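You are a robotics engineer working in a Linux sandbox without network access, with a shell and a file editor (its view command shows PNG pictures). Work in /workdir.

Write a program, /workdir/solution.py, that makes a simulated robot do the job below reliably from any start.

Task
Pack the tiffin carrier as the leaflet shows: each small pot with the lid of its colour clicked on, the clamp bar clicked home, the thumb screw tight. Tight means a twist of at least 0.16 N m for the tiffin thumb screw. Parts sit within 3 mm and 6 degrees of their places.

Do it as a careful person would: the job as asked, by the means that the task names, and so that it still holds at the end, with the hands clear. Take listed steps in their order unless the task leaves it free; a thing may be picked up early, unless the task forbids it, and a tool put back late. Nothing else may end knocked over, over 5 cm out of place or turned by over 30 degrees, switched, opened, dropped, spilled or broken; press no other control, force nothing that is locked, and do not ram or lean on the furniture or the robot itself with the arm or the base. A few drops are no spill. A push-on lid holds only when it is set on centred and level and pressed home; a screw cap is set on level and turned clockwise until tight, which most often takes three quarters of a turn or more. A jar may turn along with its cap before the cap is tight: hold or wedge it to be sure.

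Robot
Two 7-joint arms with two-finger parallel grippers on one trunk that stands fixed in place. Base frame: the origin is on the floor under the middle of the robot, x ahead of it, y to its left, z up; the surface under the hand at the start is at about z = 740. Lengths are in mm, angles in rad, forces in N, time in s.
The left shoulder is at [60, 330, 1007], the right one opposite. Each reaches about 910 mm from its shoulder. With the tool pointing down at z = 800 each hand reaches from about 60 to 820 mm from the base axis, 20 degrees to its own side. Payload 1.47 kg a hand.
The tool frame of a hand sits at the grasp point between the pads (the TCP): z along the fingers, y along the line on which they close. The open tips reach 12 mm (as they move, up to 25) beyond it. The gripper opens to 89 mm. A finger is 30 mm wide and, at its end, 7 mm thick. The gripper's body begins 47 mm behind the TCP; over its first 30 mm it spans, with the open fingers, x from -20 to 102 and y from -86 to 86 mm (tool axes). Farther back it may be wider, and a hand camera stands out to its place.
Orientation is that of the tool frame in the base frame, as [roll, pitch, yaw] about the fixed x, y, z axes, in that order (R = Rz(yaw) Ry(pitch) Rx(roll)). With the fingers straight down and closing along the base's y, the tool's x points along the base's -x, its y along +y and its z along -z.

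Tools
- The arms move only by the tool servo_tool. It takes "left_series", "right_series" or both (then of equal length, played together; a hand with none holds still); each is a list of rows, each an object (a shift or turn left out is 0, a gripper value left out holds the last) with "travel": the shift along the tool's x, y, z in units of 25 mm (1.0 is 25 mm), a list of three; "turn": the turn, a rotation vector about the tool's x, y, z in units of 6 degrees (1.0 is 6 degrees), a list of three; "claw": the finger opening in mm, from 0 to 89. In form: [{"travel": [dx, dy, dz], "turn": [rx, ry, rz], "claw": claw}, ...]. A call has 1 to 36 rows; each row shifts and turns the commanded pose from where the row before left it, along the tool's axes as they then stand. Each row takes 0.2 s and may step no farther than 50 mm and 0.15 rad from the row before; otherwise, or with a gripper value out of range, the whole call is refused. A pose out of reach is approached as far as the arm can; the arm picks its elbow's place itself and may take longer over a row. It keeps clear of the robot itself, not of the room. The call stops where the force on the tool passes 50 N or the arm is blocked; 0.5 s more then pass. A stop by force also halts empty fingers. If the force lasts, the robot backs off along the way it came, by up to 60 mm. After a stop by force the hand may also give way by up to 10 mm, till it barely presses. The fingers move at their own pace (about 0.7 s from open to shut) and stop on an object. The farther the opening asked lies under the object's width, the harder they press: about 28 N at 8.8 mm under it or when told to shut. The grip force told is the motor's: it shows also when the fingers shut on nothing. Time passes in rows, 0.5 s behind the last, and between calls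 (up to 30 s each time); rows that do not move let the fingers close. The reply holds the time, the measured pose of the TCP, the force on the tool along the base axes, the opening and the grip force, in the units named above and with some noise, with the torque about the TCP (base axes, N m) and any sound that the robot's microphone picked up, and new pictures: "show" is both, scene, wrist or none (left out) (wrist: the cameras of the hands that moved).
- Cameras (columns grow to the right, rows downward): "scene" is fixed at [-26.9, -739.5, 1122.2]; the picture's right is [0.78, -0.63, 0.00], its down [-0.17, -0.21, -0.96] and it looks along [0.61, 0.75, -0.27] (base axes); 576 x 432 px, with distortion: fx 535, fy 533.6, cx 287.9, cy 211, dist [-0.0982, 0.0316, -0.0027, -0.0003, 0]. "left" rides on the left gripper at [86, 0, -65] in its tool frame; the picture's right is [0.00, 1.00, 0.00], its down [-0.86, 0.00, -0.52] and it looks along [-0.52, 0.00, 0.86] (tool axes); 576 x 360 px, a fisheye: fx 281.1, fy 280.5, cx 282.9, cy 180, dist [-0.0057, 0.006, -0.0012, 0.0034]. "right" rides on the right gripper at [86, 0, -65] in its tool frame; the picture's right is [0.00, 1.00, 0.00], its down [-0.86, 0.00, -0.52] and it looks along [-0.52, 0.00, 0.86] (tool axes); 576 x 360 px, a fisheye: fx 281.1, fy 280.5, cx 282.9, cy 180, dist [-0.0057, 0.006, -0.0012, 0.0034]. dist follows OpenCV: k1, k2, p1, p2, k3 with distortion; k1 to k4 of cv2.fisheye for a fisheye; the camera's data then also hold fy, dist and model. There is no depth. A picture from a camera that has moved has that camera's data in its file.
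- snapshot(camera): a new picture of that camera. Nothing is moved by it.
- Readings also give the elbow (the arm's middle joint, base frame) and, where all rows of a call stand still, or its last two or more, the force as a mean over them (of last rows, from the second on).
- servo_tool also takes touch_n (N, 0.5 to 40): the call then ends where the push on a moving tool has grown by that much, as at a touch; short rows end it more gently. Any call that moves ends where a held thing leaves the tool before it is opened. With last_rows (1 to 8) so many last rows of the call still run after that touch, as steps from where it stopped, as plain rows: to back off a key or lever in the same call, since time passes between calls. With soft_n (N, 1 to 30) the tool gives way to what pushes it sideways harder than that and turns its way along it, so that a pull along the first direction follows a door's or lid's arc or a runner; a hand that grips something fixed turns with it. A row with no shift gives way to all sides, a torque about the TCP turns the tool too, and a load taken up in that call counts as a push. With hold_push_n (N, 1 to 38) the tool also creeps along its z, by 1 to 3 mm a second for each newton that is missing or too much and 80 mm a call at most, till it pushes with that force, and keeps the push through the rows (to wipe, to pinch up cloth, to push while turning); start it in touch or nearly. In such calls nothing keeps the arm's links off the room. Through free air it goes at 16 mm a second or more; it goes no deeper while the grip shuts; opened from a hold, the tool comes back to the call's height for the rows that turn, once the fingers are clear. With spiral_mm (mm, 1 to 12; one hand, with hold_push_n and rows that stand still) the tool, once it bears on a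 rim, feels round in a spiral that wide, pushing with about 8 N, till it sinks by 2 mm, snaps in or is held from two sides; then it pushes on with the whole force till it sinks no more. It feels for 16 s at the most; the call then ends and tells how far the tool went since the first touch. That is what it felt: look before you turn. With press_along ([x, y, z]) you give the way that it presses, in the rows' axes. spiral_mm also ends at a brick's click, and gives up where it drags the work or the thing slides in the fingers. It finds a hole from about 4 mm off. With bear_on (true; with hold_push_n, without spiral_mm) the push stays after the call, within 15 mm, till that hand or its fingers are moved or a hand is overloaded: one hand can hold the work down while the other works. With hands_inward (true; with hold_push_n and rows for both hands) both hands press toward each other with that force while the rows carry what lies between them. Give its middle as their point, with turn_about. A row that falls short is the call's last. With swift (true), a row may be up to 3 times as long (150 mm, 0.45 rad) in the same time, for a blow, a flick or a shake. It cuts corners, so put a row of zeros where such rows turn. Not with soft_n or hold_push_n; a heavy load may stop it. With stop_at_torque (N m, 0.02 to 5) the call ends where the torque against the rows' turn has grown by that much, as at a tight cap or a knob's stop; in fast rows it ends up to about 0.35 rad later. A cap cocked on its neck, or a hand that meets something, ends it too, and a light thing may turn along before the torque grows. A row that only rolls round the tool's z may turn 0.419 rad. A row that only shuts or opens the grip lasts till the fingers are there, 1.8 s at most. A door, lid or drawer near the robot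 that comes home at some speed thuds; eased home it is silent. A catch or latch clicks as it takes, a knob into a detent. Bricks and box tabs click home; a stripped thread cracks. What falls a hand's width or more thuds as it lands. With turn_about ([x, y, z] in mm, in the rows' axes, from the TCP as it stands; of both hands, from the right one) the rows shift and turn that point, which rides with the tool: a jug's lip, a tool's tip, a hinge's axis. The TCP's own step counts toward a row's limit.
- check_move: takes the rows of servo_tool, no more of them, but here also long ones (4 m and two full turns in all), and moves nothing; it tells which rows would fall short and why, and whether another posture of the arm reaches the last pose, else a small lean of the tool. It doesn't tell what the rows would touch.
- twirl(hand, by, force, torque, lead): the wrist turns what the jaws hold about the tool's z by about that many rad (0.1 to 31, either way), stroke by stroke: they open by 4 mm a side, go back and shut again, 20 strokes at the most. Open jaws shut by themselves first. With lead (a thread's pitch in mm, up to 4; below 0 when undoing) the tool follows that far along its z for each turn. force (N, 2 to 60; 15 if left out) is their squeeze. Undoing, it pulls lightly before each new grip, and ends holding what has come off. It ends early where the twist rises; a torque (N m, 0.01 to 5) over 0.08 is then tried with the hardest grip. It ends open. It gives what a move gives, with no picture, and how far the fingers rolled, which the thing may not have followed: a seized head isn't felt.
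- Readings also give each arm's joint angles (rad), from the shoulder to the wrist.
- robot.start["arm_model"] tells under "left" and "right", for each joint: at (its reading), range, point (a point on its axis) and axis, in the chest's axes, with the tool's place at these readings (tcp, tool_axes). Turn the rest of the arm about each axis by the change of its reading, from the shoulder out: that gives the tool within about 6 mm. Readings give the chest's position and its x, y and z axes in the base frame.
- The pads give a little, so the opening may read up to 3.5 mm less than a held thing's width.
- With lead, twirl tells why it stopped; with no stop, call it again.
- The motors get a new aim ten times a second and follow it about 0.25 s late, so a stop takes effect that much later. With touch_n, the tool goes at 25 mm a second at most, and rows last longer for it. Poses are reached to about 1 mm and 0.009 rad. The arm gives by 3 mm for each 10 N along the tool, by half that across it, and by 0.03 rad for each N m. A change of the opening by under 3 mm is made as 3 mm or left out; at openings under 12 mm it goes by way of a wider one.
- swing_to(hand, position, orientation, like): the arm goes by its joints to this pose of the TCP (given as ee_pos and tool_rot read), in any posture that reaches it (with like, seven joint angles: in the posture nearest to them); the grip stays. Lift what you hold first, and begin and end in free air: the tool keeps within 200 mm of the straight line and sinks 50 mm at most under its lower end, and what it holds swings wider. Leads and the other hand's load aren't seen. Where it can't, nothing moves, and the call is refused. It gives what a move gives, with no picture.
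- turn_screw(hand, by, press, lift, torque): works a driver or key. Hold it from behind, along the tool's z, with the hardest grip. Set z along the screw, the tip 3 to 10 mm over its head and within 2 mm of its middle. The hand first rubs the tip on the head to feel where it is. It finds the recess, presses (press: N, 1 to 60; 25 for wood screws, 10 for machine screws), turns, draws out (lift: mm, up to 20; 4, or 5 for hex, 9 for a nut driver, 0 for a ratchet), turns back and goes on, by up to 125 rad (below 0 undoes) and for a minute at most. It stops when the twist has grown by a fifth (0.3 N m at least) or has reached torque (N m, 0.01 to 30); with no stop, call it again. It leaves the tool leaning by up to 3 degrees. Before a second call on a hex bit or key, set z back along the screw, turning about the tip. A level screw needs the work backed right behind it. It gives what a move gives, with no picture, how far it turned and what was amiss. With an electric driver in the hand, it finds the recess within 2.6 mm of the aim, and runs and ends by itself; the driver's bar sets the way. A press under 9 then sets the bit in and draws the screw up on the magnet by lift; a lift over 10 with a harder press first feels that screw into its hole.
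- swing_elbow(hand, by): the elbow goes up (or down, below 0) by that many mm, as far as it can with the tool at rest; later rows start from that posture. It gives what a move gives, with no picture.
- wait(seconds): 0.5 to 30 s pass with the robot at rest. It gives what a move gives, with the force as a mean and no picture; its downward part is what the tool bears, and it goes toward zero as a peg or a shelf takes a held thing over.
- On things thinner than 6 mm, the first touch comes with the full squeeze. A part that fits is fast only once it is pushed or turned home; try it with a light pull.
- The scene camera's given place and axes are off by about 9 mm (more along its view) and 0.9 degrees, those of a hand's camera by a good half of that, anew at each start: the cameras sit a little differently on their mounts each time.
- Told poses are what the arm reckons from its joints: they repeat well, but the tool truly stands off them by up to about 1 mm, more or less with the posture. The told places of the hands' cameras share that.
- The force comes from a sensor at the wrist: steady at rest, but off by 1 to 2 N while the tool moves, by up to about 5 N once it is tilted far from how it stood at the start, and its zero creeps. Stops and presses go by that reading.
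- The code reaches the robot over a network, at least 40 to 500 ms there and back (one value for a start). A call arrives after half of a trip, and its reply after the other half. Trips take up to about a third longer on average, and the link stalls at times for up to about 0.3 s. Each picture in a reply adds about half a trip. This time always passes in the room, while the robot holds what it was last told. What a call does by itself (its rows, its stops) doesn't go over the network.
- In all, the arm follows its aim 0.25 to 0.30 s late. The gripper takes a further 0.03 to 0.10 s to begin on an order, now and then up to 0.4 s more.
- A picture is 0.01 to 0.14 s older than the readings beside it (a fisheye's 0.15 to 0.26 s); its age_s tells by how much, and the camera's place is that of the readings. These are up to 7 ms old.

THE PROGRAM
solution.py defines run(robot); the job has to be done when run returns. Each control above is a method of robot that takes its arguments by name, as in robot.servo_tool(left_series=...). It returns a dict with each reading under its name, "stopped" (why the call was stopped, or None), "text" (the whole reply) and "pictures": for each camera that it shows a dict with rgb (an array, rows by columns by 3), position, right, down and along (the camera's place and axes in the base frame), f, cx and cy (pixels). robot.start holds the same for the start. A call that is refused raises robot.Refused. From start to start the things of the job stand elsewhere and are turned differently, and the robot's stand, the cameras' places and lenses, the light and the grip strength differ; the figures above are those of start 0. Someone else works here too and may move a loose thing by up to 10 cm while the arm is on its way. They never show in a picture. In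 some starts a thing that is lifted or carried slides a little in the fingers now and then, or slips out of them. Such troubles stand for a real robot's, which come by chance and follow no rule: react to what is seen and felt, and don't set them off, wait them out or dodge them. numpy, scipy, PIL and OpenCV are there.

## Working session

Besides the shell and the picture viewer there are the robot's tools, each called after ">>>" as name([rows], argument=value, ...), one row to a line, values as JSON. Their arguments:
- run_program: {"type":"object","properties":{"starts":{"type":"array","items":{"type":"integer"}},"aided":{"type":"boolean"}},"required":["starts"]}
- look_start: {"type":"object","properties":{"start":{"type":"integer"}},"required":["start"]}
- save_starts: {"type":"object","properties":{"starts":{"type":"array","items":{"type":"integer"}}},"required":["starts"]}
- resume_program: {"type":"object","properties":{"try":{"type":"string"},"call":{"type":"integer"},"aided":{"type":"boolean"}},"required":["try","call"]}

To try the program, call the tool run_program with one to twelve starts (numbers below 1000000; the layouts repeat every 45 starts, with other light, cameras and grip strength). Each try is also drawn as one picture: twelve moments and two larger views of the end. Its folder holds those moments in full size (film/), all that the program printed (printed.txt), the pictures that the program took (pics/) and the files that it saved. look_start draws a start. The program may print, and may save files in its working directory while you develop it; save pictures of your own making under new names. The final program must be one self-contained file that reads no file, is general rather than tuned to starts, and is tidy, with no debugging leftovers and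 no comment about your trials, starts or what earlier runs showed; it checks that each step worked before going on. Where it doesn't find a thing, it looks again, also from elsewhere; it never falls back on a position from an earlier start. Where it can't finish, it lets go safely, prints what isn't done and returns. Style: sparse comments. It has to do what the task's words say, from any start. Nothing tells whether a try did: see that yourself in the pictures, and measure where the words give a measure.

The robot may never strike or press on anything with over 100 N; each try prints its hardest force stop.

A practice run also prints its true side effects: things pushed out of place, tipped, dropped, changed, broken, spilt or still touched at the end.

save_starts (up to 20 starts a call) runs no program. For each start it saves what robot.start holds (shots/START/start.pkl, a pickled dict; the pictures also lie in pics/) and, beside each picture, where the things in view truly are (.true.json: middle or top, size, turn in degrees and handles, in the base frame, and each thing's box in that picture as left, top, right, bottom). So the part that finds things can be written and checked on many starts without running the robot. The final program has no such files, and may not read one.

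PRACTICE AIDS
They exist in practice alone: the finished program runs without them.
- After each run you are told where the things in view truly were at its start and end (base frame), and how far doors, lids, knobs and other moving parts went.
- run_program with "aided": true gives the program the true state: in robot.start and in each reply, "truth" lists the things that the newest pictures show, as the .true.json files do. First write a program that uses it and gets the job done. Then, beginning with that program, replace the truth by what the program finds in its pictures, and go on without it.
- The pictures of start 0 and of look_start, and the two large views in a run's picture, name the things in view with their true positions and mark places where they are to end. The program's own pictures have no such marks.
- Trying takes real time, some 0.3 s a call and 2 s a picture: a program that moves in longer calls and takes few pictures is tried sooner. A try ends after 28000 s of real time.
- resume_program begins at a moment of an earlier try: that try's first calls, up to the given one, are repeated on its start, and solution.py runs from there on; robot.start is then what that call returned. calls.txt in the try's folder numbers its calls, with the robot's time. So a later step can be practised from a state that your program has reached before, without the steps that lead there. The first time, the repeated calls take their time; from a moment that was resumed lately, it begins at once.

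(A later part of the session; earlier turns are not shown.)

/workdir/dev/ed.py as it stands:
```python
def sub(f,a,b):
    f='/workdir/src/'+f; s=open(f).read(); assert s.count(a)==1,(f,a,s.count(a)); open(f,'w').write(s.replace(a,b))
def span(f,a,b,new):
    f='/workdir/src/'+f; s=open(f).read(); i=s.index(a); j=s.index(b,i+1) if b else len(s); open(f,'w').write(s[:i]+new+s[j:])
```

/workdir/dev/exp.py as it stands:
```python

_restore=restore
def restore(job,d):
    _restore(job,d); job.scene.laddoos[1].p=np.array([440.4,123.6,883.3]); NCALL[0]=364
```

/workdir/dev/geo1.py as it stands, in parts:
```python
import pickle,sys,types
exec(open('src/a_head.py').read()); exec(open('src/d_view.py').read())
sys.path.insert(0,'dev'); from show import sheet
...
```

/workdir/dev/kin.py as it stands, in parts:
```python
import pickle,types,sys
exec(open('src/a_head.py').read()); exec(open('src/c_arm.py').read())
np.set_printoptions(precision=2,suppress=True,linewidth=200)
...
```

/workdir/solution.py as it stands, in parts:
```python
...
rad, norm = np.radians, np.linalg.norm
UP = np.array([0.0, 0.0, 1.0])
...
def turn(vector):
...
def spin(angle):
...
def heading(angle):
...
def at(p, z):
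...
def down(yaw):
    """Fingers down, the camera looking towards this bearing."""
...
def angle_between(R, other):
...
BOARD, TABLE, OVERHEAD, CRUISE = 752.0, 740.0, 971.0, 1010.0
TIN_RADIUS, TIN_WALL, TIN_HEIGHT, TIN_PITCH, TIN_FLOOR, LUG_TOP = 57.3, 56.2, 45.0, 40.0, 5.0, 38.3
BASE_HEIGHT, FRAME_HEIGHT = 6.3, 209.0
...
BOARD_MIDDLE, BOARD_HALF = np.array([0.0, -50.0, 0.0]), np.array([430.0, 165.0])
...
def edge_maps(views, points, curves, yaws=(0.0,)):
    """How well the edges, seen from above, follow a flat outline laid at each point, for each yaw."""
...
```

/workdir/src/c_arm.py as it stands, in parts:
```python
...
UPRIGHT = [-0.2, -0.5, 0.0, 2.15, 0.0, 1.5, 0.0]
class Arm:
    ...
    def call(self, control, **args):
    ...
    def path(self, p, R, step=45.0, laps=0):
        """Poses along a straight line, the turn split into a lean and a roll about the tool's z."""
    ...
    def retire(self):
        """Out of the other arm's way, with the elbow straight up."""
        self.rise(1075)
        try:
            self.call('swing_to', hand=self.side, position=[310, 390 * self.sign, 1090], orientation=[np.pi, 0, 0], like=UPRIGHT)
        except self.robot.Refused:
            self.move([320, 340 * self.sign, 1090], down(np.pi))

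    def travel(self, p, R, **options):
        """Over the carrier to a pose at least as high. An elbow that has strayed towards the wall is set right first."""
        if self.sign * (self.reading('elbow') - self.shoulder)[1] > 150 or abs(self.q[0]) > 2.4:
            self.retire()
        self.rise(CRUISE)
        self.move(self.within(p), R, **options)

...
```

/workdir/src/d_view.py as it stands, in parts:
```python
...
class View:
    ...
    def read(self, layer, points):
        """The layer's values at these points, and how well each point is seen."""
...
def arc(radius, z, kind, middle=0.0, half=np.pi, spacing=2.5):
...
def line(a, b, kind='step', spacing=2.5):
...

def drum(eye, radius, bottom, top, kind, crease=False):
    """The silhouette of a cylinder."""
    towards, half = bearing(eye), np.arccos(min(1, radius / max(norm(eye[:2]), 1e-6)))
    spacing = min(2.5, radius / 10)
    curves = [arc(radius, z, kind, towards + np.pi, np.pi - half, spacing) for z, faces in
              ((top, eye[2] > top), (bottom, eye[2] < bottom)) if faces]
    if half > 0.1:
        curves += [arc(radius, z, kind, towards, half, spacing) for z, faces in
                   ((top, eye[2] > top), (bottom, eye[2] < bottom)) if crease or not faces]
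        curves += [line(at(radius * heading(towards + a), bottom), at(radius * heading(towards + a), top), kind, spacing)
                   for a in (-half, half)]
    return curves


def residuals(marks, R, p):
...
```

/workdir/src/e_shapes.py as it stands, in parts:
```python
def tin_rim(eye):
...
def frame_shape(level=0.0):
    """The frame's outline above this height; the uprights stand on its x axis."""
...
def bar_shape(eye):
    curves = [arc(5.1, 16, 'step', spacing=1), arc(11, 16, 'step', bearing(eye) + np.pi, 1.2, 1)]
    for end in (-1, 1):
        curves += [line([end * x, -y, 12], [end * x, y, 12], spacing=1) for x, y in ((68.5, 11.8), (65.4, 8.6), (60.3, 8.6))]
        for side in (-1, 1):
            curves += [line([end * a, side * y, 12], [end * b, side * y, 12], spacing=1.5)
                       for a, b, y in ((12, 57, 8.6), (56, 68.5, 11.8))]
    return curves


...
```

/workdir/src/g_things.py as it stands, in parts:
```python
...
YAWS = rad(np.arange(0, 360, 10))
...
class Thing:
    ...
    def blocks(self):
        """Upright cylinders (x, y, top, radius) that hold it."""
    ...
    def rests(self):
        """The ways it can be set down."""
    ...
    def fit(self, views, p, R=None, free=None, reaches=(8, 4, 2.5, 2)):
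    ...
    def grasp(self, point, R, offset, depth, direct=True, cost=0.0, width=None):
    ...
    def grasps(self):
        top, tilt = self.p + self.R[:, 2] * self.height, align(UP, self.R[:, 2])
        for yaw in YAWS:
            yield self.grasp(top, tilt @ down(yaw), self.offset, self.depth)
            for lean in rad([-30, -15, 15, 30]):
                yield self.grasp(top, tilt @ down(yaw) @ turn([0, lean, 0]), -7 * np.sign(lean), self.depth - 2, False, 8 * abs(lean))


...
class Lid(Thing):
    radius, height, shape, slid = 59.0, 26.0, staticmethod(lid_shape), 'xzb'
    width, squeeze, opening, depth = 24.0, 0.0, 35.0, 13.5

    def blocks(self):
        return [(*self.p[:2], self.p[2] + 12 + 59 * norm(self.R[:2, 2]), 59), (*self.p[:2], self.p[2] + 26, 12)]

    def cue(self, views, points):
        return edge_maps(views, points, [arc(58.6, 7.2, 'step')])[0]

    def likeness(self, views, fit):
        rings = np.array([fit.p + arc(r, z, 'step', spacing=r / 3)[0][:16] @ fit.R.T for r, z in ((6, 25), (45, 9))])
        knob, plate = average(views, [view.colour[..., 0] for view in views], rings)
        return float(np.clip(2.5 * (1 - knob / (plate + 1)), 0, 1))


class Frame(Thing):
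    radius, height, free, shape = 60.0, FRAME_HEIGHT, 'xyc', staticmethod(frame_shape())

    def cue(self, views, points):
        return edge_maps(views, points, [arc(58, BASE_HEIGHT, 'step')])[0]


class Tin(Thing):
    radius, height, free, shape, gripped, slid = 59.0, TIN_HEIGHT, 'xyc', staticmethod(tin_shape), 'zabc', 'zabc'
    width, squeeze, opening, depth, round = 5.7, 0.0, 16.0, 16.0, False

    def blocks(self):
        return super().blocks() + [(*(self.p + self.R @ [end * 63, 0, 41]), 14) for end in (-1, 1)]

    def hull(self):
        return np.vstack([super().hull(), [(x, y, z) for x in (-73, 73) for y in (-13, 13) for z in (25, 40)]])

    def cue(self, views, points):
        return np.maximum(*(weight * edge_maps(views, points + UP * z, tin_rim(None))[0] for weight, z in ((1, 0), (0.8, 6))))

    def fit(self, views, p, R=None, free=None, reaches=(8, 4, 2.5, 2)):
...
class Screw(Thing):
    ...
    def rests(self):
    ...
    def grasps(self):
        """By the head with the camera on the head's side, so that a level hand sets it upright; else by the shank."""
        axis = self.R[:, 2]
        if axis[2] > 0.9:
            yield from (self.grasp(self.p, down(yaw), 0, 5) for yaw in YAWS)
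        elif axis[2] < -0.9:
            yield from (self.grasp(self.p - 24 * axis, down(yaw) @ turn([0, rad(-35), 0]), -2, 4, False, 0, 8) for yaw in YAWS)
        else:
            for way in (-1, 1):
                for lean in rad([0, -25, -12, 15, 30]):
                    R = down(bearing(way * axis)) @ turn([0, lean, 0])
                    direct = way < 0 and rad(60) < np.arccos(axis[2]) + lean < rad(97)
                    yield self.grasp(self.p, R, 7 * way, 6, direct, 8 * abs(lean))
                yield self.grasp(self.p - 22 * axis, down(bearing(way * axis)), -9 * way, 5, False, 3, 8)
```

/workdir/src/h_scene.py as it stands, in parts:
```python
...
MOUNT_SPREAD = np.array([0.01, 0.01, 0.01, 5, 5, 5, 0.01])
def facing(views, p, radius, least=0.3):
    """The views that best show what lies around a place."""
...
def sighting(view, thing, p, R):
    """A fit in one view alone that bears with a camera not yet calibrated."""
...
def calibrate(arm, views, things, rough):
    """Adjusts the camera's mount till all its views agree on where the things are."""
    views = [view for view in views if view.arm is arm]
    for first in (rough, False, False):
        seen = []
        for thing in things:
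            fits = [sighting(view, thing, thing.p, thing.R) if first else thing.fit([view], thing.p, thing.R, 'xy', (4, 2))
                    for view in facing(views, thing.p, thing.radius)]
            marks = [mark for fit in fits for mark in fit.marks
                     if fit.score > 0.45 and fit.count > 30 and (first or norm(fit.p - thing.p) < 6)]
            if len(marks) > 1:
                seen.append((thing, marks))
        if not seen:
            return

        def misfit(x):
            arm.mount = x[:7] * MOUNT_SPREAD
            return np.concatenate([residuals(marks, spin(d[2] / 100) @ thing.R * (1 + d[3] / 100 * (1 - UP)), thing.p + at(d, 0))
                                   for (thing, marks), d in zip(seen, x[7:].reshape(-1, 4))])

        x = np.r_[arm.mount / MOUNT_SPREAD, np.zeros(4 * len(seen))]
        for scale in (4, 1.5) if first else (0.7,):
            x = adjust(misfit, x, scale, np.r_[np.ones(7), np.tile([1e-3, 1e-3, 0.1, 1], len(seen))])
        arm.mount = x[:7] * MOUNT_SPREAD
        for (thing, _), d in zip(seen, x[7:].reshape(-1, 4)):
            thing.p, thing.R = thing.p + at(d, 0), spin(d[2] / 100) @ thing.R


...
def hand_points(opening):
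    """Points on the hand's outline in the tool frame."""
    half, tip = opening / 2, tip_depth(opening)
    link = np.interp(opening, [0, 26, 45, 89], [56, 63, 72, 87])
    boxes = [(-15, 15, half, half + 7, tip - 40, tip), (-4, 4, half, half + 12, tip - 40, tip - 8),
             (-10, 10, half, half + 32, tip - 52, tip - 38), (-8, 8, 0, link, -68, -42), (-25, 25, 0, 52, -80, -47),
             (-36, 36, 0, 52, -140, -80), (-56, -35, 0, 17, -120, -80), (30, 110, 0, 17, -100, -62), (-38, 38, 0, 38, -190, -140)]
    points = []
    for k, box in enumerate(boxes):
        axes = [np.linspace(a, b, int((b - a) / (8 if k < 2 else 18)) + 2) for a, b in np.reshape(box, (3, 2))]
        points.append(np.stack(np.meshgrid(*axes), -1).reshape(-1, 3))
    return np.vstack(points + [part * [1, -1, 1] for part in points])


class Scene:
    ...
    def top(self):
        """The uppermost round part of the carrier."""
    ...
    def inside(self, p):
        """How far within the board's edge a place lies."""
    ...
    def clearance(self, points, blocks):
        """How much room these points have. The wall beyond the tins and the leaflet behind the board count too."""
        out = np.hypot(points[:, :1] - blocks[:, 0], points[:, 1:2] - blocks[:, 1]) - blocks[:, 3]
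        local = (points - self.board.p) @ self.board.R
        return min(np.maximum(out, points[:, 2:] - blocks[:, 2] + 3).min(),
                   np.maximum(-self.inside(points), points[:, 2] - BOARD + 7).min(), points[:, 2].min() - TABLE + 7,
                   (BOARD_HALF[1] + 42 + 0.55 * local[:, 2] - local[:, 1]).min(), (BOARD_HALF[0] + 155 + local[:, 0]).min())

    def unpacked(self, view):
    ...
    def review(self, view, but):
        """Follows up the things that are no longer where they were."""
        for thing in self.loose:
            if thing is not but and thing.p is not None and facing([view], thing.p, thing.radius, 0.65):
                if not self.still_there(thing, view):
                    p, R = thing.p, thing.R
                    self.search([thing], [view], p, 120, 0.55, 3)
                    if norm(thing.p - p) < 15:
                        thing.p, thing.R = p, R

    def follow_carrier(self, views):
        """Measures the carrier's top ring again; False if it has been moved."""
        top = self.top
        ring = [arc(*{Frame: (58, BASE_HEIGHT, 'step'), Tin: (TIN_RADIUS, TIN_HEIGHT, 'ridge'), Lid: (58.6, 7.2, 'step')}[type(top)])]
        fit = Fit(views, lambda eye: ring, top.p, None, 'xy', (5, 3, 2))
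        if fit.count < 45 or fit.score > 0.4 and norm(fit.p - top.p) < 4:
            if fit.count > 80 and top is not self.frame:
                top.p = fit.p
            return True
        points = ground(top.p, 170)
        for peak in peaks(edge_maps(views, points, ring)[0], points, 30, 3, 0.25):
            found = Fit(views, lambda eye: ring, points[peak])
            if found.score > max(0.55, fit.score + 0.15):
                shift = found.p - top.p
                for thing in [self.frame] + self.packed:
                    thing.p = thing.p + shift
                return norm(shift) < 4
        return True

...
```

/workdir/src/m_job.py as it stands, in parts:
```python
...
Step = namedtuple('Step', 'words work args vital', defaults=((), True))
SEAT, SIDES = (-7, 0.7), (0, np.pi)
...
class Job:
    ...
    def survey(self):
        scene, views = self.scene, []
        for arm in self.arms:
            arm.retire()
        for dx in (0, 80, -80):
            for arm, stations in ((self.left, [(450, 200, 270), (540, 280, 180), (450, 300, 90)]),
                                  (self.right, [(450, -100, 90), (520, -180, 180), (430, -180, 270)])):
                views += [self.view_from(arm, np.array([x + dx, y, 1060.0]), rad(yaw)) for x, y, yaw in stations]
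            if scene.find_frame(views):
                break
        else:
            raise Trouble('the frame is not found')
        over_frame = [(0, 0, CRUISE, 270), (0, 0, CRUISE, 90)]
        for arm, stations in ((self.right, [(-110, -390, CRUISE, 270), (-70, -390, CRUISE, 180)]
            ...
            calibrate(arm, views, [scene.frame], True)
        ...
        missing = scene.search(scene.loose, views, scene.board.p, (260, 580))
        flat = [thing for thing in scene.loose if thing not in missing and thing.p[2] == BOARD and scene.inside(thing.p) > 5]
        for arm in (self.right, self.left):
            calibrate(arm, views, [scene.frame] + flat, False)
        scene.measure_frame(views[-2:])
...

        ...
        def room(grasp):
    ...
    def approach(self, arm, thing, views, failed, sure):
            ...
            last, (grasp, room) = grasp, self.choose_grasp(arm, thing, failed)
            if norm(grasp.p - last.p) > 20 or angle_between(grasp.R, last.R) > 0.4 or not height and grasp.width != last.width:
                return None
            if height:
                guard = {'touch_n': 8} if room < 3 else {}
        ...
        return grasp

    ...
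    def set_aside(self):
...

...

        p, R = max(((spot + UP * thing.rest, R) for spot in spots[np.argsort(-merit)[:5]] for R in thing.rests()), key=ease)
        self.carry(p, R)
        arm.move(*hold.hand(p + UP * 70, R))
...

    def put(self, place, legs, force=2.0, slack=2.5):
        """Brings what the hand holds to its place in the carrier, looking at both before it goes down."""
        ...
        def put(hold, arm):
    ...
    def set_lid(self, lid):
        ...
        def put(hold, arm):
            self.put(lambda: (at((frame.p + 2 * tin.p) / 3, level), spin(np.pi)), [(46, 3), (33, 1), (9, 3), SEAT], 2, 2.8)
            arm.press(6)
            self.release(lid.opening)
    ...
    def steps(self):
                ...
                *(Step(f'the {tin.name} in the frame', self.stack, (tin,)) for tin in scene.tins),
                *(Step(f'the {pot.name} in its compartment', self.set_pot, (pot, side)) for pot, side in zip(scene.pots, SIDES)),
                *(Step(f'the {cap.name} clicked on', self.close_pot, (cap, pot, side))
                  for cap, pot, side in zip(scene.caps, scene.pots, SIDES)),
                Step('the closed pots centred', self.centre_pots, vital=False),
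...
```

```bash
cd /workdir; cp -r src src_038; cat > /tmp/e.py <<'EOF'
import sys; sys.path.insert(0,'dev')
from ed import *
sub('c_arm.py',"""            self.call('swing_to', hand=self.side, position=[310, 390 * self.sign, 1090], orientation=[np.pi, 0, 0], like=UPRIGHT)
""","""            self.call('swing_to', hand=self.side, position=[310, 390 * self.sign, 1090], orientation=[np.pi, 0, 0],
                      like=UPRIGHT)
""")
sub('c_arm.py','An elbow that has strayed towards the wall is set right first.','An elbow that strays towards the wall is set right first.')
sub('d_view.py',"""        curves += [line(at(radius * heading(towards + a), bottom), at(radius * heading(towards + a), top), kind, spacing)
                   for a in (-half, half)]
""","""        for side in (radius * heading(towards - half), radius * heading(towards + half)):
            curves.append(line(at(side, bottom), at(side, top), kind, spacing))
""")
sub('e_shapes.py',"""        curves += [line([end * x, -y, 12], [end * x, y, 12], spacing=1) for x, y in ((68.5, 11.8), (65.4, 8.6), (60.3, 8.6))]
""","""        curves += [line([end * x, -y, 12], [end * x, y, 12], spacing=1)
                   for x, y in ((68.5, 11.8), (65.4, 8.6), (60.3, 8.6))]
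""")
sub('g_things.py',"""                yield self.grasp(top, tilt @ down(yaw) @ turn([0, lean, 0]), -7 * np.sign(lean), self.depth - 2, False, 8 * abs(lean))
""","""                R = tilt @ down(yaw) @ turn([0, lean, 0])
                yield self.grasp(top, R, -7 * np.sign(lean), self.depth - 2, False, 8 * abs(lean))
""")
sub('g_things.py',"""        return np.maximum(*(weight * edge_maps(views, points + UP * z, tin_rim(None))[0] for weight, z in ((1, 0), (0.8, 6))))
""","""        level, raised = (edge_maps(views, points + UP * z, tin_rim(None))[0] for z in (0, 6))
        return np.maximum(level, 0.8 * raised)
""")
sub('g_things.py',"""            yield from (self.grasp(self.p - 24 * axis, down(yaw) @ turn([0, rad(-35), 0]), -2, 4, False, 0, 8) for yaw in YAWS)
""","""            for yaw in YAWS:
                yield self.grasp(self.p - 24 * axis, down(yaw) @ turn([0, rad(-35), 0]), -2, 4, False, 0, 8)
""")
sub('g_things.py',"""            yield from (self.grasp(self.p, down(yaw), 0, 5) for yaw in YAWS)
""","""            for yaw in YAWS:
                yield self.grasp(self.p, down(yaw), 0, 5)
""")
sub('h_scene.py',"""            fits = [sighting(view, thing, thing.p, thing.R) if first else thing.fit([view], thing.p, thing.R, 'xy', (4, 2))
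                    for view in facing(views, thing.p, thing.radius)]
            marks = [mark for fit in fits for mark in fit.marks
                     if fit.score > 0.45 and fit.count > 30 and (first or norm(fit.p - thing.p) < 6)]
""","""            p, R = thing.p, thing.R
            fits = [sighting(view, thing, p, R) if first else thing.fit([view], p, R, 'xy', (4, 2))
                    for view in facing(views, p, thing.radius)]
            marks = [mark for fit in fits for mark in fit.marks
                     if fit.score > 0.45 and fit.count > 30 and (first or norm(fit.p - p) < 6)]
""")
sub('h_scene.py',"""            arm.mount = x[:7] * MOUNT_SPREAD
            return np.concatenate([residuals(marks, spin(d[2] / 100) @ thing.R * (1 + d[3] / 100 * (1 - UP)), thing.p + at(d, 0))
                                   for (thing, marks), d in zip(seen, x[7:].reshape(-1, 4))])
""","""            arm.mount, errors = x[:7] * MOUNT_SPREAD, []
            for (thing, marks), (dx, dy, yaw, growth) in zip(seen, x[7:].reshape(-1, 4)):
                axes = spin(yaw / 100) @ thing.R * (1 + growth / 100 * (1 - UP))
                errors.append(residuals(marks, axes, thing.p + [dx, dy, 0]))
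            return np.concatenate(errors)
""")
sub('h_scene.py',"""        for (thing, _), d in zip(seen, x[7:].reshape(-1, 4)):
            thing.p, thing.R = thing.p + at(d, 0), spin(d[2] / 100) @ thing.R
""","""        for (thing, _), (dx, dy, yaw, _) in zip(seen, x[7:].reshape(-1, 4)):
            thing.p, thing.R = thing.p + [dx, dy, 0], spin(yaw / 100) @ thing.R
""")
sub('h_scene.py',"""(-56, -35, 0, 17, -120, -80), (30, 110, 0, 17, -100, -62), (-38, 38, 0, 38, -190, -140)]
""","""(-56, -35, 0, 17, -120, -80), (30, 110, 0, 17, -100, -62),
             (-38, 38, 0, 38, -190, -140)]
""")
sub('h_scene.py',"""        local = (points - self.board.p) @ self.board.R
        return min(np.maximum(out, points[:, 2:] - blocks[:, 2] + 3).min(),
                   np.maximum(-self.inside(points), points[:, 2] - BOARD + 7).min(), points[:, 2].min() - TABLE + 7,
                   (BOARD_HALF[1] + 42 + 0.55 * local[:, 2] - local[:, 1]).min(), (BOARD_HALF[0] + 155 + local[:, 0]).min())
""","""        x, y, z = ((points - self.board.p) @ self.board.R).T
        things = np.maximum(out, points[:, 2:] - blocks[:, 2] + 3)
        board, table = np.maximum(-self.inside(points), z + 7), z + BOARD - TABLE + 7
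        leaflet, wall = BOARD_HALF[1] + 42 + 0.55 * z - y, BOARD_HALF[0] + 155 + x
        return min(room.min() for room in (things, board, table, leaflet, wall))
""")
sub('h_scene.py',"""        top = self.top
        ring = [arc(*{Frame: (58, BASE_HEIGHT, 'step'), Tin: (TIN_RADIUS, TIN_HEIGHT, 'ridge'), Lid: (58.6, 7.2, 'step')}[type(top)])]
""","""        top, ring = self.top, [self.top.ring]
""")
sub('g_things.py',"""    width, squeeze, opening, depth = 24.0, 0.0, 35.0, 13.5
""","""    width, squeeze, opening, depth = 24.0, 0.0, 35.0, 13.5
    ring = arc(58.6, 7.2, 'step')
""")
sub('g_things.py',"[arc(58.6, 7.2, 'step')])[0]","[self.ring])[0]")
sub('g_things.py',"""'xyc', staticmethod(frame_shape())
""","""'xyc', staticmethod(frame_shape())
    ring = arc(58, BASE_HEIGHT, 'step')
""")
sub('g_things.py',"[arc(58, BASE_HEIGHT, 'step')])[0]","[self.ring])[0]")
sub('g_things.py',"""5.7, 0.0, 16.0, 16.0, False
""","""5.7, 0.0, 16.0, 16.0, False
    ring = arc(TIN_RADIUS, TIN_HEIGHT, 'ridge')
""")
sub('g_things.py',"points + UP * z, tin_rim(None))","points + UP * z, [self.ring])")
sub('m_job.py',"""        flat = [thing for thing in scene.loose if thing not in missing and thing.p[2] == BOARD and scene.inside(thing.p) > 5]
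""","""        flat = [thing for thing in scene.loose
                if thing not in missing and thing.p[2] == BOARD and scene.inside(thing.p) > 5]
""")
sub('m_job.py',"""            if norm(grasp.p - last.p) > 20 or angle_between(grasp.R, last.R) > 0.4 or not height and grasp.width != last.width:
                return None
""","""            strayed = norm(grasp.p - last.p) > 20 or angle_between(grasp.R, last.R) > 0.4
            if strayed or not height and grasp.width != last.width:
                return None
""")
sub('m_job.py',"""        p, R = max(((spot + UP * thing.rest, R) for spot in spots[np.argsort(-merit)[:5]] for R in thing.rests()), key=ease)
""","""        spots = spots[np.argsort(-merit)[:5]]
        p, R = max(((spot + UP * thing.rest, R) for spot in spots for R in thing.rests()), key=ease)
""")
sub('m_job.py',"""            self.put(lambda: (at((frame.p + 2 * tin.p) / 3, level), spin(np.pi)), [(46, 3), (33, 1), (9, 3), SEAT], 2, 2.8)
""","""            legs = [(46, 3), (33, 1), (9, 3), SEAT]
            self.put(lambda: (at((frame.p + 2 * tin.p) / 3, level), spin(np.pi)), legs, 2, 2.8)
""")
sub('m_job.py',"""                *(Step(f'the {pot.name} in its compartment', self.set_pot, (pot, side)) for pot, side in zip(scene.pots, SIDES)),
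""","""                *(Step(f'the {pot.name} in its compartment', self.set_pot, (pot, side))
                  for pot, side in zip(scene.pots, SIDES)),
""")
EOF
python3 /tmp/e.py; awk 'length>120{print FILENAME":"FNR": "$0}' src/*.py; python3 dev/mk.py final; python3 - <<'EOF'
import ast,re,collections
s=open('/workdir/solution.py').read(); t=ast.parse(s)
names=collections.Counter(re.findall(r'[A-Za-z_]\w*',s))
for n in ast.walk(t):
    if isinstance(n,(ast.FunctionDef,ast.ClassDef)) and names[n.name]<2: print('unused def',n.name)
    if isinstance(n,ast.Name) and isinstance(n.ctx,ast.Store) and names[n.id]<2: print('unused',n.id)
    if isinstance(n,ast.Attribute) and isinstance(n.ctx,ast.Store) and names[n.attr]<2: print('unused attr',n.attr)
    if isinstance(n,ast.FunctionDef):
        used={x.id for x in ast.walk(n) if isinstance(x,ast.Name) and isinstance(x.ctx,ast.Load)}
        for a in n.args.args:
            if a.arg not in used and a.arg not in('self','eye'): print('unused arg',n.name,a.arg)
        for x in ast.walk(n):
            if isinstance(x,ast.Name) and isinstance(x.ctx,ast.Store) and x.id not in used and x.id!='_': print('unused local',n.name,x.id)
print(s.count('crease'))
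EOF
```

```text
unused def run
unused arg likeness views
unused arg likeness fit
unused arg guesses inside
unused arg put hold
unused arg put arm
unused arg put hold
unused arg put arm
unused arg put hold
unused arg put hold
2
```

```bash
cd /workdir; cat > /tmp/e.py <<'EOF'
import sys; sys.path.insert(0,'dev')
from ed import *
sub('d_view.py',"kind, crease=False):","kind):")
sub('d_view.py',"if crease or not faces]","if not faces]")
EOF
python3 /tmp/e.py; python3 dev/mk.py
```

```text
(no output)
```

>>> run_program(starts=[64,61,59,49,60], aided=true)

```text
start 64: the program ran to its end; ended at 1177 s after 486 calls; force stops 0; side effects: none; picture: runs/039_start64/film.png
truly, at the start (base frame, mm): rice tin middle [485.0, 265.0, 774.0], turned -90.0 degrees; dal tin middle [514.0, 503.0, 774.0], turned -126.0 degrees; egg curry tin middle [319.0, 505.0, 774.0], turned 124.0 degrees; divided tin middle [316.0, 317.0, 774.0], turned -175.0 degrees; chutney pot middle [343.0, 106.0, 764.0], turned 37.0 degrees; laddoo middle [428.0, -335.0, 768.0], turned -47.0 degrees; pickle pot middle [298.0, 32.0, 764.0], turned -108.0 degrees; laddoo middle [261.0, -428.0, 757.0], turned -179.0 degrees; tiffin lid middle [511.0, -87.0, 765.0], turned -69.0 degrees; chutney pot lid middle [241.0, 29.0, 758.0], turned 96.0 degrees; pickle pot lid middle [346.0, -139.0, 758.0], turned 78.0 degrees; tiffin clamp bar middle [485.0, -255.0, 770.0], turned -90.0 degrees; tiffin thumb screw middle [366.0, -62.0, 767.0], turned -78.0 degrees; tiffin frame middle [450.0, 90.0, 856.0], turned -90.0 degrees; tiffin parts board middle [400.0, 90.0, 757.0], turned -90.0 degrees; tiffin leaflet middle [720.0, 90.0, 873.0], turned -91.0 degrees
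truly, at the end (base frame, mm): rice tin middle [449.0, 89.0, 780.0], turned 89.0 degrees; dal tin middle [448.0, 89.0, 820.0], turned -90.0 degrees; egg curry tin middle [448.0, 89.0, 860.0], turned -90.0 degrees; divided tin middle [449.0, 89.0, 900.0], turned -90.0 degrees; laddoo middle [449.0, 56.0, 899.0], turned 44.0 degrees; pickle pot middle [416.0, 90.0, 895.0], turned -87.0 degrees; laddoo middle [451.0, 122.0, 900.0], turned 170.0 degrees; tiffin lid middle [449.0, 90.0, 931.0], turned -89.0 degrees; chutney pot lid middle [482.0, 90.0, 904.0], turned 37.0 degrees; pickle pot lid middle [416.0, 90.0, 904.0], turned 58.0 degrees; tiffin clamp bar middle [450.0, 90.0, 957.0], turned -90.0 degrees; tiffin thumb screw middle [450.0, 90.0, 964.0], turned -54.0 degrees
  !! set_aside
  !! set_aside
steps done 17 calls 486 shots 108 1456s

start 61: the program ran to its end; ended at 1067 s after 479 calls; force stops 0; side effects: none; picture: runs/039_start61/film.png
truly, at the start (base frame, mm): rice tin middle [516.0, 309.0, 774.0], turned -153.0 degrees; dal tin middle [461.0, 505.0, 774.0], turned -67.0 degrees; egg curry tin middle [294.0, 480.0, 774.0], turned 85.0 degrees; divided tin middle [320.0, 315.0, 774.0], turned -90.0 degrees; chutney pot middle [275.0, -64.0, 764.0], turned 14.0 degrees; laddoo middle [433.0, -186.0, 768.0], turned 145.0 degrees; pickle pot middle [398.0, -113.0, 764.0], turned 88.0 degrees; laddoo middle [239.0, 17.0, 768.0], turned 15.0 degrees; tiffin lid middle [514.0, -22.0, 765.0], turned 5.0 degrees; chutney pot lid middle [269.0, 194.0, 758.0], turned 122.0 degrees; pickle pot lid middle [411.0, 19.0, 758.0], turned 87.0 degrees; tiffin clamp bar middle [485.0, -205.0, 770.0], turned -90.0 degrees; tiffin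 thumb screw middle [368.0, -227.0, 767.0], turned 115.0 degrees; tiffin frame middle [450.0, 140.0, 856.0], turned -90.0 degrees; tiffin parts board middle [400.0, 140.0, 757.0], turned -90.0 degrees
truly, at the end (base frame, mm): rice tin middle [450.0, 140.0, 780.0], turned -92.0 degrees; dal tin middle [450.0, 140.0, 820.0], turned 88.0 degrees; egg curry tin middle [450.0, 141.0, 860.0], turned 88.0 degrees; divided tin middle [450.0, 141.0, 900.0], turned -91.0 degrees; chutney pot middle [483.0, 141.0, 895.0], turned -36.0 degrees; laddoo middle [450.0, 109.0, 899.0], turned -146.0 degrees; pickle pot middle [417.0, 141.0, 895.0], turned 56.0 degrees; laddoo middle [451.0, 174.0, 899.0], turned -39.0 degrees; tiffin lid middle [451.0, 140.0, 931.0], turned -26.0 degrees; chutney pot lid middle [483.0, 141.0, 904.0], turned 60.0 degrees; pickle pot lid middle [417.0, 141.0, 904.0], turned 176.0 degrees; tiffin clamp bar middle [450.0, 140.0, 957.0], turned -91.0 degrees; tiffin thumb screw middle [450.0, 140.0, 964.0], turned -79.0 degrees; tiffin frame middle [450.0, 140.0, 856.0], turned -92.0 degrees; tiffin parts board middle [400.0, 140.0, 757.0], turned -90.0 degrees
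  !! hunt egg curry tin
  !! TROUBLE 309 stopped in row 1 (right hand): the held thing left the tool; the commanded pose is now the measured 
Trouble: stopped in row 1 (right hand): the held thing left the tool; the commanded pose is now the measured one
  !! set_aside
  !! set_aside
steps done 17 calls 479 shots 104 1444s

start 59: the program ran to its end; ended at 1129 s after 610 calls; force stops 0; side effects: tf screw on the floor; picture: runs/039_start59/film.png
truly, at the start (base frame, mm): rice tin middle [485.0, 165.0, 774.0], turned -90.0 degrees; dal tin middle [492.0, 397.0, 774.0], turned 139.0 degrees; egg curry tin middle [301.0, 429.0, 773.0], turned 10.0 degrees; divided tin middle [274.0, 146.0, 774.0], turned 91.0 degrees; chutney pot middle [369.0, -361.0, 764.0], turned -144.0 degrees; laddoo middle [302.0, -202.0, 768.0], turned -29.0 degrees; pickle pot middle [308.0, 20.0, 764.0], turned -36.0 degrees; laddoo middle [240.0, -307.0, 768.0], turned 110.0 degrees; tiffin lid middle [479.0, -207.0, 765.0], turned 94.0 degrees; chutney pot lid middle [246.0, -77.0, 758.0], turned -13.0 degrees; pickle pot lid middle [404.0, -426.0, 758.0], turned 174.0 degrees; tiffin clamp bar middle [485.0, -355.0, 770.0], turned -90.0 degrees; tiffin thumb screw middle [215.0, -187.0, 751.0], turned 157.0 degrees; tiffin frame middle [450.0, -10.0, 856.0], turned -90.0 degrees; tiffin parts board middle [400.0, -10.0, 757.0], turned -90.0 degrees; tiffin leaflet middle [787.0, 13.0, 873.0], turned -91.0 degrees
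truly, at the end (base frame, mm): rice tin middle [449.0, -11.0, 780.0], turned -89.0 degrees; dal tin middle [449.0, -11.0, 820.0], turned 90.0 degrees; egg curry tin middle [448.0, -11.0, 860.0], turned -89.0 degrees; divided tin middle [448.0, -12.0, 900.0], turned 90.0 degrees; tiffin lid middle [448.0, -11.0, 931.0], turned 114.0 degrees; tiffin clamp bar middle [449.0, -10.0, 957.0], turned 90.0 degrees
  !! TROUBLE 410 the thumb screw is not seen in the bar
Trouble: the thumb screw is not seen in the bar
  !! hunt thumb screw
  !! TROUBLE 448 the thumb screw is not found
Trouble: the thumb screw is not found
  !! hunt thumb screw
  !! TROUBLE 488 the thumb screw is not found
Trouble: the thumb screw is not found
  !! hunt thumb screw
  !! TROUBLE 528 the thumb screw is not found
Trouble: the thumb screw is not found
  !! hunt thumb screw
  !! TROUBLE 568 the thumb screw is not found
Trouble: the thumb screw is not found
  !! hunt thumb screw
  !! TROUBLE 608 the thumb screw is not found
Trouble: the thumb screw is not found
Not done: the thumb screw in the bar; the thumb screw tight
steps done 15 calls 610 shots 187 1257s

start 49: the program ran to its end; ended at 1026 s after 453 calls; force stops 0; side effects: none; picture: runs/039_start49/film.png
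truly, at the start (base frame, mm): rice tin middle [589.0, 241.0, 774.0], turned 171.0 degrees; dal tin middle [646.0, 423.0, 774.0], turned 12.0 degrees; egg curry tin middle [469.0, 506.0, 774.0], turned -76.0 degrees; divided tin middle [420.0, 265.0, 774.0], turned -90.0 degrees; chutney pot middle [353.0, 147.0, 764.0], turned -76.0 degrees; laddoo middle [345.0, -70.0, 768.0], turned -101.0 degrees; pickle pot middle [416.0, 109.0, 764.0], turned 42.0 degrees; laddoo middle [532.0, -282.0, 768.0], turned -94.0 degrees; tiffin lid middle [660.0, -91.0, 765.0], turned 116.0 degrees; chutney pot lid middle [391.0, -320.0, 758.0], turned -177.0 degrees; pickle pot lid middle [491.0, -112.0, 758.0], turned -120.0 degrees; tiffin clamp bar middle [585.0, -255.0, 770.0], turned -90.0 degrees; tiffin thumb screw middle [411.0, -61.0, 767.0], turned 127.0 degrees; tiffin frame middle [550.0, 90.0, 856.0], turned -90.0 degrees; tiffin parts board middle [500.0, 90.0, 757.0], turned -90.0 degrees
truly, at the end (base frame, mm): rice tin middle [548.0, 90.0, 780.0], turned -94.0 degrees; dal tin middle [548.0, 90.0, 820.0], turned 86.0 degrees; egg curry tin middle [548.0, 90.0, 860.0], turned 86.0 degrees; divided tin middle [547.0, 91.0, 900.0], turned -93.0 degrees; chutney pot middle [580.0, 89.0, 895.0], turned -134.0 degrees; laddoo middle [548.0, 124.0, 899.0], turned -54.0 degrees; laddoo middle [546.0, 58.0, 899.0], turned -7.0 degrees; tiffin lid middle [547.0, 91.0, 931.0], turned 66.0 degrees; chutney pot lid middle [580.0, 89.0, 904.0], turned -171.0 degrees; pickle pot lid middle [514.0, 93.0, 904.0], turned -133.0 degrees; tiffin clamp bar middle [548.0, 89.0, 957.0], turned -93.0 degrees; tiffin thumb screw middle [548.0, 89.0, 964.0], turned -76.0 degrees
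  !! TROUBLE 60 stopped in row 1 (left hand): the held thing left the tool; the commanded pose is now the measured o
Trouble: stopped in row 1 (left hand): the held thing left the tool; the commanded pose is now the measured one
steps done 17 calls 453 shots 101 1378s

start 60: the program ran to its end; ended at 1078 s after 486 calls; force stops 0; side effects: none; picture: runs/039_start60/film.png
truly, at the start (base frame, mm): rice tin middle [535.0, 165.0, 774.0], turned -90.0 degrees; dal tin middle [568.0, 319.0, 774.0], turned 8.0 degrees; egg curry tin middle [349.0, 383.0, 774.0], turned -71.0 degrees; divided tin middle [350.0, 155.0, 774.0], turned 82.0 degrees; chutney pot middle [413.0, -122.0, 764.0], turned -93.0 degrees; laddoo middle [301.0, -62.0, 768.0], turned 34.0 degrees; pickle pot middle [462.0, -395.0, 764.0], turned -173.0 degrees; laddoo middle [375.0, -296.0, 768.0], turned -89.0 degrees; tiffin lid middle [535.0, -190.0, 765.0], turned -90.0 degrees; chutney pot lid middle [319.0, -310.0, 758.0], turned -26.0 degrees; pickle pot lid middle [368.0, -55.0, 758.0], turned -79.0 degrees; tiffin clamp bar middle [535.0, -355.0, 770.0], turned -90.0 degrees; tiffin thumb screw middle [364.0, -468.0, 759.0], turned -95.0 degrees; tiffin frame middle [500.0, -10.0, 856.0], turned -90.0 degrees; tiffin parts board middle [450.0, -10.0, 757.0], turned -90.0 degrees
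truly, at the end (base frame, mm): rice tin middle [499.0, -8.0, 780.0], turned -89.0 degrees; dal tin middle [498.0, -8.0, 820.0], turned -89.0 degrees; egg curry tin middle [498.0, -9.0, 860.0], turned -89.0 degrees; divided tin middle [498.0, -8.0, 900.0], turned 91.0 degrees; chutney pot middle [531.0, -7.0, 895.0], turned -92.0 degrees; laddoo middle [500.0, -40.0, 899.0], turned 85.0 degrees; pickle pot middle [466.0, -9.0, 895.0], turned -169.0 degrees; laddoo middle [497.0, 25.0, 899.0], turned 2.0 degrees; tiffin lid middle [498.0, -8.0, 932.0], turned -100.0 degrees; chutney pot lid middle [531.0, -7.0, 904.0], turned -24.0 degrees; tiffin clamp bar middle [499.0, -9.0, 957.0], turned 92.0 degrees; tiffin thumb screw middle [499.0, -9.0, 964.0], turned 1.0 degrees
  !! TROUBLE 83 stopped in row 5 (left hand): the held thing left the tool; the commanded pose is now the measured o
Trouble: stopped in row 5 (left hand): the held thing left the tool; the commanded pose is now the measured one
  !! set_aside
steps done 17 calls 486 shots 105 1386s
```

```bash
cd /workdir; for r in runs/039*; do python3 dev/sum.py $(basename $r); done | cut -c1-300; awk '/STEP 15/{f=1} f{print} /TROUBLE 410/{exit}' runs/039_start59/log.txt | cut -c1-230
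```

```text
039_start49 grip 6 snap 7:13 8:12 14:14 | 1:TROUBLE@60 4:gone@140(divid)
039_start59 grip 5 snap 7:18 8:17 14:20 | 13:gone@318(lid) 15:holderr@398[-2.1 5.2 -10.7] 15:heard: thud'] 15:heard: thud, thud, thud'] 15:TROUBLE@410 15:hunt@410 15:TROUBLE@448 15:hunt@448 15:TROUBLE@488 15:hunt@488 15:TROUBLE@528 15:hunt@528 15:TROUBLE@568 15:hunt@568 15:TROUBLE@608
039_start60 grip 5 snap 7:13 8:16 14:25 | 2:TROUBLE@83 2:gone@86(dal) 3:blocked@128 4:blocked@157 14:blocked@387 14:blocked@392 15:aside@429
039_start61 grip 26 snap 7:23 8:19 14:21 | 3:gone@100(egg) 3:hunt@100 3:gone@104(egg) 4:blocked@144 11:TROUBLE@309 11:aside@309 11:gone@319(thumb) 15:aside@419
039_start64 grip 6 snap 7:18 8:11 14:13 | 6:aside@179 6:gone@193(chutn) 6:gone@196(chutn) 11:holderr@330[1.5 -2.8 -1.2] 11:off@337 11:aside@343
STEP 15 the thumb screw in the bar
     grasp thumb screw [ 213.4 -205.3  775.2] yaw 90 lean 0 True 29.7 room 6.3
  c381 r servo n23  p [ 212.9 -205.3 1009.8] yaw 90 lean 0 F [-0.4  0.2 -0.3] T0.00 w 41.6 0.1 q7 1.7 E-193,-272,1152  
  c382 r servo n1 {'show': 'wrist'} p [ 213.2 -205.  1010. ] yaw 90 lean 0 F [-0.4  0.1  0.1] T0.00 w 41.6 0.0 q7 1.7 E-193,-271,1152  
  shot 90
    take thumb screw [ 214.6 -199.2  756.4] err [-0.4 -1.2  0.5] dyaw 0.0 tilt 66/66 sc 0.94 n 155
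     grasp thumb screw [ 214.6 -206.2  775.2] yaw 90 lean 0 True 29.7 room 6.3
  c383 r servo n4  p [ 214.3 -206.   870.7] yaw 90 lean 0 F [-0.2 -0.3  0. ] T0.00 w 41.6 0.1 q7 1.7 E-202,-292,1144  
  c384 r servo n1 {'show': 'wrist'} p [ 214.3 -206.1  870.6] yaw 90 lean 0 F [-0.5 -0.1  0.2] T0.00 w 41.6 0.1 q7 1.7 E-203,-293,1142  
  shot 91
    take thumb screw [ 214.4 -198.9  756.4] err [-0.5 -0.9  0.5] dyaw 0.0 tilt 66/66 sc 0.91 n 264
     grasp thumb screw [ 214.4 -205.9  775.2] yaw 89 lean 0 True 29.7 room 6.3
  c385 r servo n2  p [ 214.  -206.4  813.7] yaw 90 lean 0 F [-0.6 -0.8  0.3] T0.00 w 41.6 0.1 q7 2.0 E-122,-381,1236  
  c386 r servo n1 {'show': 'wrist'} p [ 214.  -206.5  813.7] yaw 90 lean 0 F [-0.3 -0.4  0.2] T0.00 w 41.6 0.2 q7 2.0 E-122,-382,1235  
  shot 92
    take thumb screw [ 214.3 -198.7  756.4] err [-0.5 -0.7  0.5] dyaw 0.0 tilt 66/66 sc 0.90 n 344
     grasp thumb screw [ 214.2 -205.7  775.2] yaw 89 lean 0 True 29.7 room 6.3
  c387 r servo n3 {'touch_n': 8} p [ 214.2 -205.1  799.3] yaw 89 lean 0 F [-0.4  0.   0.1] T0.00 w 41.6 0.1 q7 2.6 E-15,-485,1250  
  c388 r servo n9 {'touch_n': 5} p [ 214.7 -205.3  775.9] yaw 89 lean 0 F [-0.9 -0.9  3.5] T-0.02 w 41.6 0.3 q7 2.7 E20,-468,1267  
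  c389 r servo n1  p [ 214.5 -205.1  775.9] yaw 89 lean 0 F [-0.7 -0.9  3.7] T-0.02 w 41.6 0.3 q7 2.7 E22,-467,1268  
  c390 r servo n1  p [ 214.5 -205.1  775.9] yaw 89 lean 0 F [-0.4 -0.4  3.5] T0.00 w 41.6 0.0 q7 2.7 E22,-468,1268  
  c391 r servo n1  p [ 214.5 -205.1  775.9] yaw 89 lean 0 F [-0.2 -0.3  3.1] T0.00 w 42.0 0.3 q7 2.7 E22,-469,1266  
  c392 r servo n1  p [ 215.6 -204.9  776.8] yaw 89 lean 0 F [ 2.  -2.5  5.3] T-0.06 w 29.2 28.1 q7 2.7 E21,-470,1267  
  c393 r servo n4  p [ 215.  -205.2  800.8] yaw 89 lean 0 F [-0.3 -0.1 -0.9] T-0.01 w 29.2 28.0 q7 2.7 E3,-508,1239  
  c394 r servo n9  p [ 214.2 -205.6 1059.6] yaw 89 lean 0 F [-0.3  0.2 -1. ] T0.00 w 29.2 27.6 q7 2.7 E4,-553,1194  
  c395 r servo n24  p [ 331.7 -116.  1058.6] yaw -81 lean 0 F [-0.6  0.1 -0.5] T0.00 w 29.2 27.3 q7 -0.1 E282,-488,1126  
  c396 r servo n9  p [ 451.3  -26.3 1059.3] yaw -80 lean 66 F [-1.5  1.5 -2.3] T-0.17 w 29.2 28.1 q7 -0.6 E268,-531,938  
  c397 r servo n2  p [ 449.2  -25.8 1017. ] yaw -80 lean 66 F [-1.5  0.9 -2.2] T-0.18 w 29.2 28.2 q7 -0.7 E252,-549,945  
  c398 r servo n1 {'show': 'wrist'} p [ 450.   -25.8 1016.8] yaw -80 lean 66 F [-1.3  1.5 -2.4] T-0.15 w 29.2 27.8 q7 -0.7 E252,-549,945  
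  shot 93
      fit xyz 8 sc 0.62 n 53 dp [-9.3 -1.9  9.9] dr [0. 0. 0.]
      fit xyz 22 sc 0.61 n 53 dp [-9.1 -2.   9.7] dr [0. 0. 0.]
      fit xy 5 sc 0.70 n 46 dp [-1.1 -1.3 -0. ] dr [0. 0. 0.]
    hold thumb screw [-15.6  -0.4  30.3] ax [52.4 -0.3] [445.9  -4.8 990.3] err [ -2.1   5.2 -10.7] dyaw 0.0 tilt 0/1
    carrier True lid [448.3 -11.2 918.3] err [ 0.3 -0.2  0.3] dyaw 0.0 tilt 0/0
  c399 r servo n4 {'touch_n': 4.5} p [ 453.1  -30.3 1025.2] yaw -80 lean 66 F [-1.4  1.4 -2.5] T-0.17 w 29.2 27.8 q7 -0.7 E248,-559,980  
  c400 r servo n33 {'touch_n': 3} p [ 452.9  -29.9 1011.7] yaw -80 lean 66 F [-1.2  1.8 -1.2] T-0.17 w 29.2 27.5 q7 -0.7 E246,-560,975 stopped in row 25 (right hand): the force on the tool changed by as much as was asked; the 
    lower True want [448.8  -9.7 983.5] got [448.8  -8.9 985.2]
  c401 r servo n1  p [ 452.9  -29.8 1011.7] yaw -80 lean 66 F [-1.2  1.5 -1.7] T-0.14 w 45.2 0.0 q7 -0.7 E246,-560,975  ['heard: thud']
  c402 r servo n4  p [ 453.2  -29.8 1061.2] yaw -80 lean 66 F [-1.   1.4 -1.6] T-0.12 w 45.2 0.0 q7 -0.7 E254,-555,999  
  c403 r servo n1  p [ 453.6  -30.2 1074.9] yaw -80 lean 66 F [-1.3  1.4 -1.8] T-0.15 w 45.2 0.1 q7 -0.7 E256,-554,1006  ['heard: thud, thud, thud']
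  c404 r swing n0 {'position': [310, -390, 1090], 'orientation': [3.141592653589793, 0, 0], 'like': [-0.2, -0.5, 0.0, 2.15, 0.0, 1.5, 0.0]} p [ 309.9 -390.1 1089.9] yaw -180 lean 0 F [-0.1  0.1  0.2] T-0.01 w 45.2 0.1 q7 -0.2 E-97
  c405 r servo n10  p [ 449.8  -10.1 1049.9] yaw -141 lean 0 F [-0.5 -0.2  0.1] T0.00 w 50.4 0.2 q7 0.0 E128,-291,1294  
  c406 r servo n1 {'show': 'wrist'} p [ 449.8  -10.1 1050. ] yaw -141 lean 0 F [-0.5 -0.1  0.1] T0.00 w 50.4 0.1 q7 0.0 E128,-291,1294  
  shot 94
    carrier True lid [448.1 -11.4 918.3] err [ 0.1 -0.4  0.3] dyaw 0.0 tilt 0/0
  c407 r servo n4  p [ 449.6  -10.3 1049.8] yaw -171 lean 0 F [-0.2 -0.1 -0.1] T0.00 w 50.4 0.1 q7 0.6 E127,-289,1294  
  c408 r servo n1 {'show': 'wrist'} p [ 449.8  -10.3 1049.8] yaw -170 lean 0 F [-0.2 -0.2  0. ] T0.00 w 50.4 0.0 q7 0.6 E128,-290,1294  
  shot 95
    carrier True lid [448.1 -11.6 918.3] err [ 0.1 -0.6  0.3] dyaw 0.0 tilt 0/0
  c409 r servo n8  p [ 449.3   -9.6 1049.9] yaw -110 lean 0 F [-0.4  0.   0. ] T-0.01 w 50.4 0.1 q7 -0.5 E129,-290,1293  
  c410 r servo n1 {'show': 'wrist'} p [ 449.4   -9.6 1049.9] yaw -111 lean 0 F [-0.2  0.   0. ] T-0.01 w 50.4 0.0 q7 -0.5 E129,-290,1293  
  shot 96
    carrier True lid [447.8 -11.4 918.3] err [-0.2 -0.4  0.3] dyaw 0.0 tilt 0/0
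  !! TROUBLE 410 the thumb screw is not seen in the bar
```

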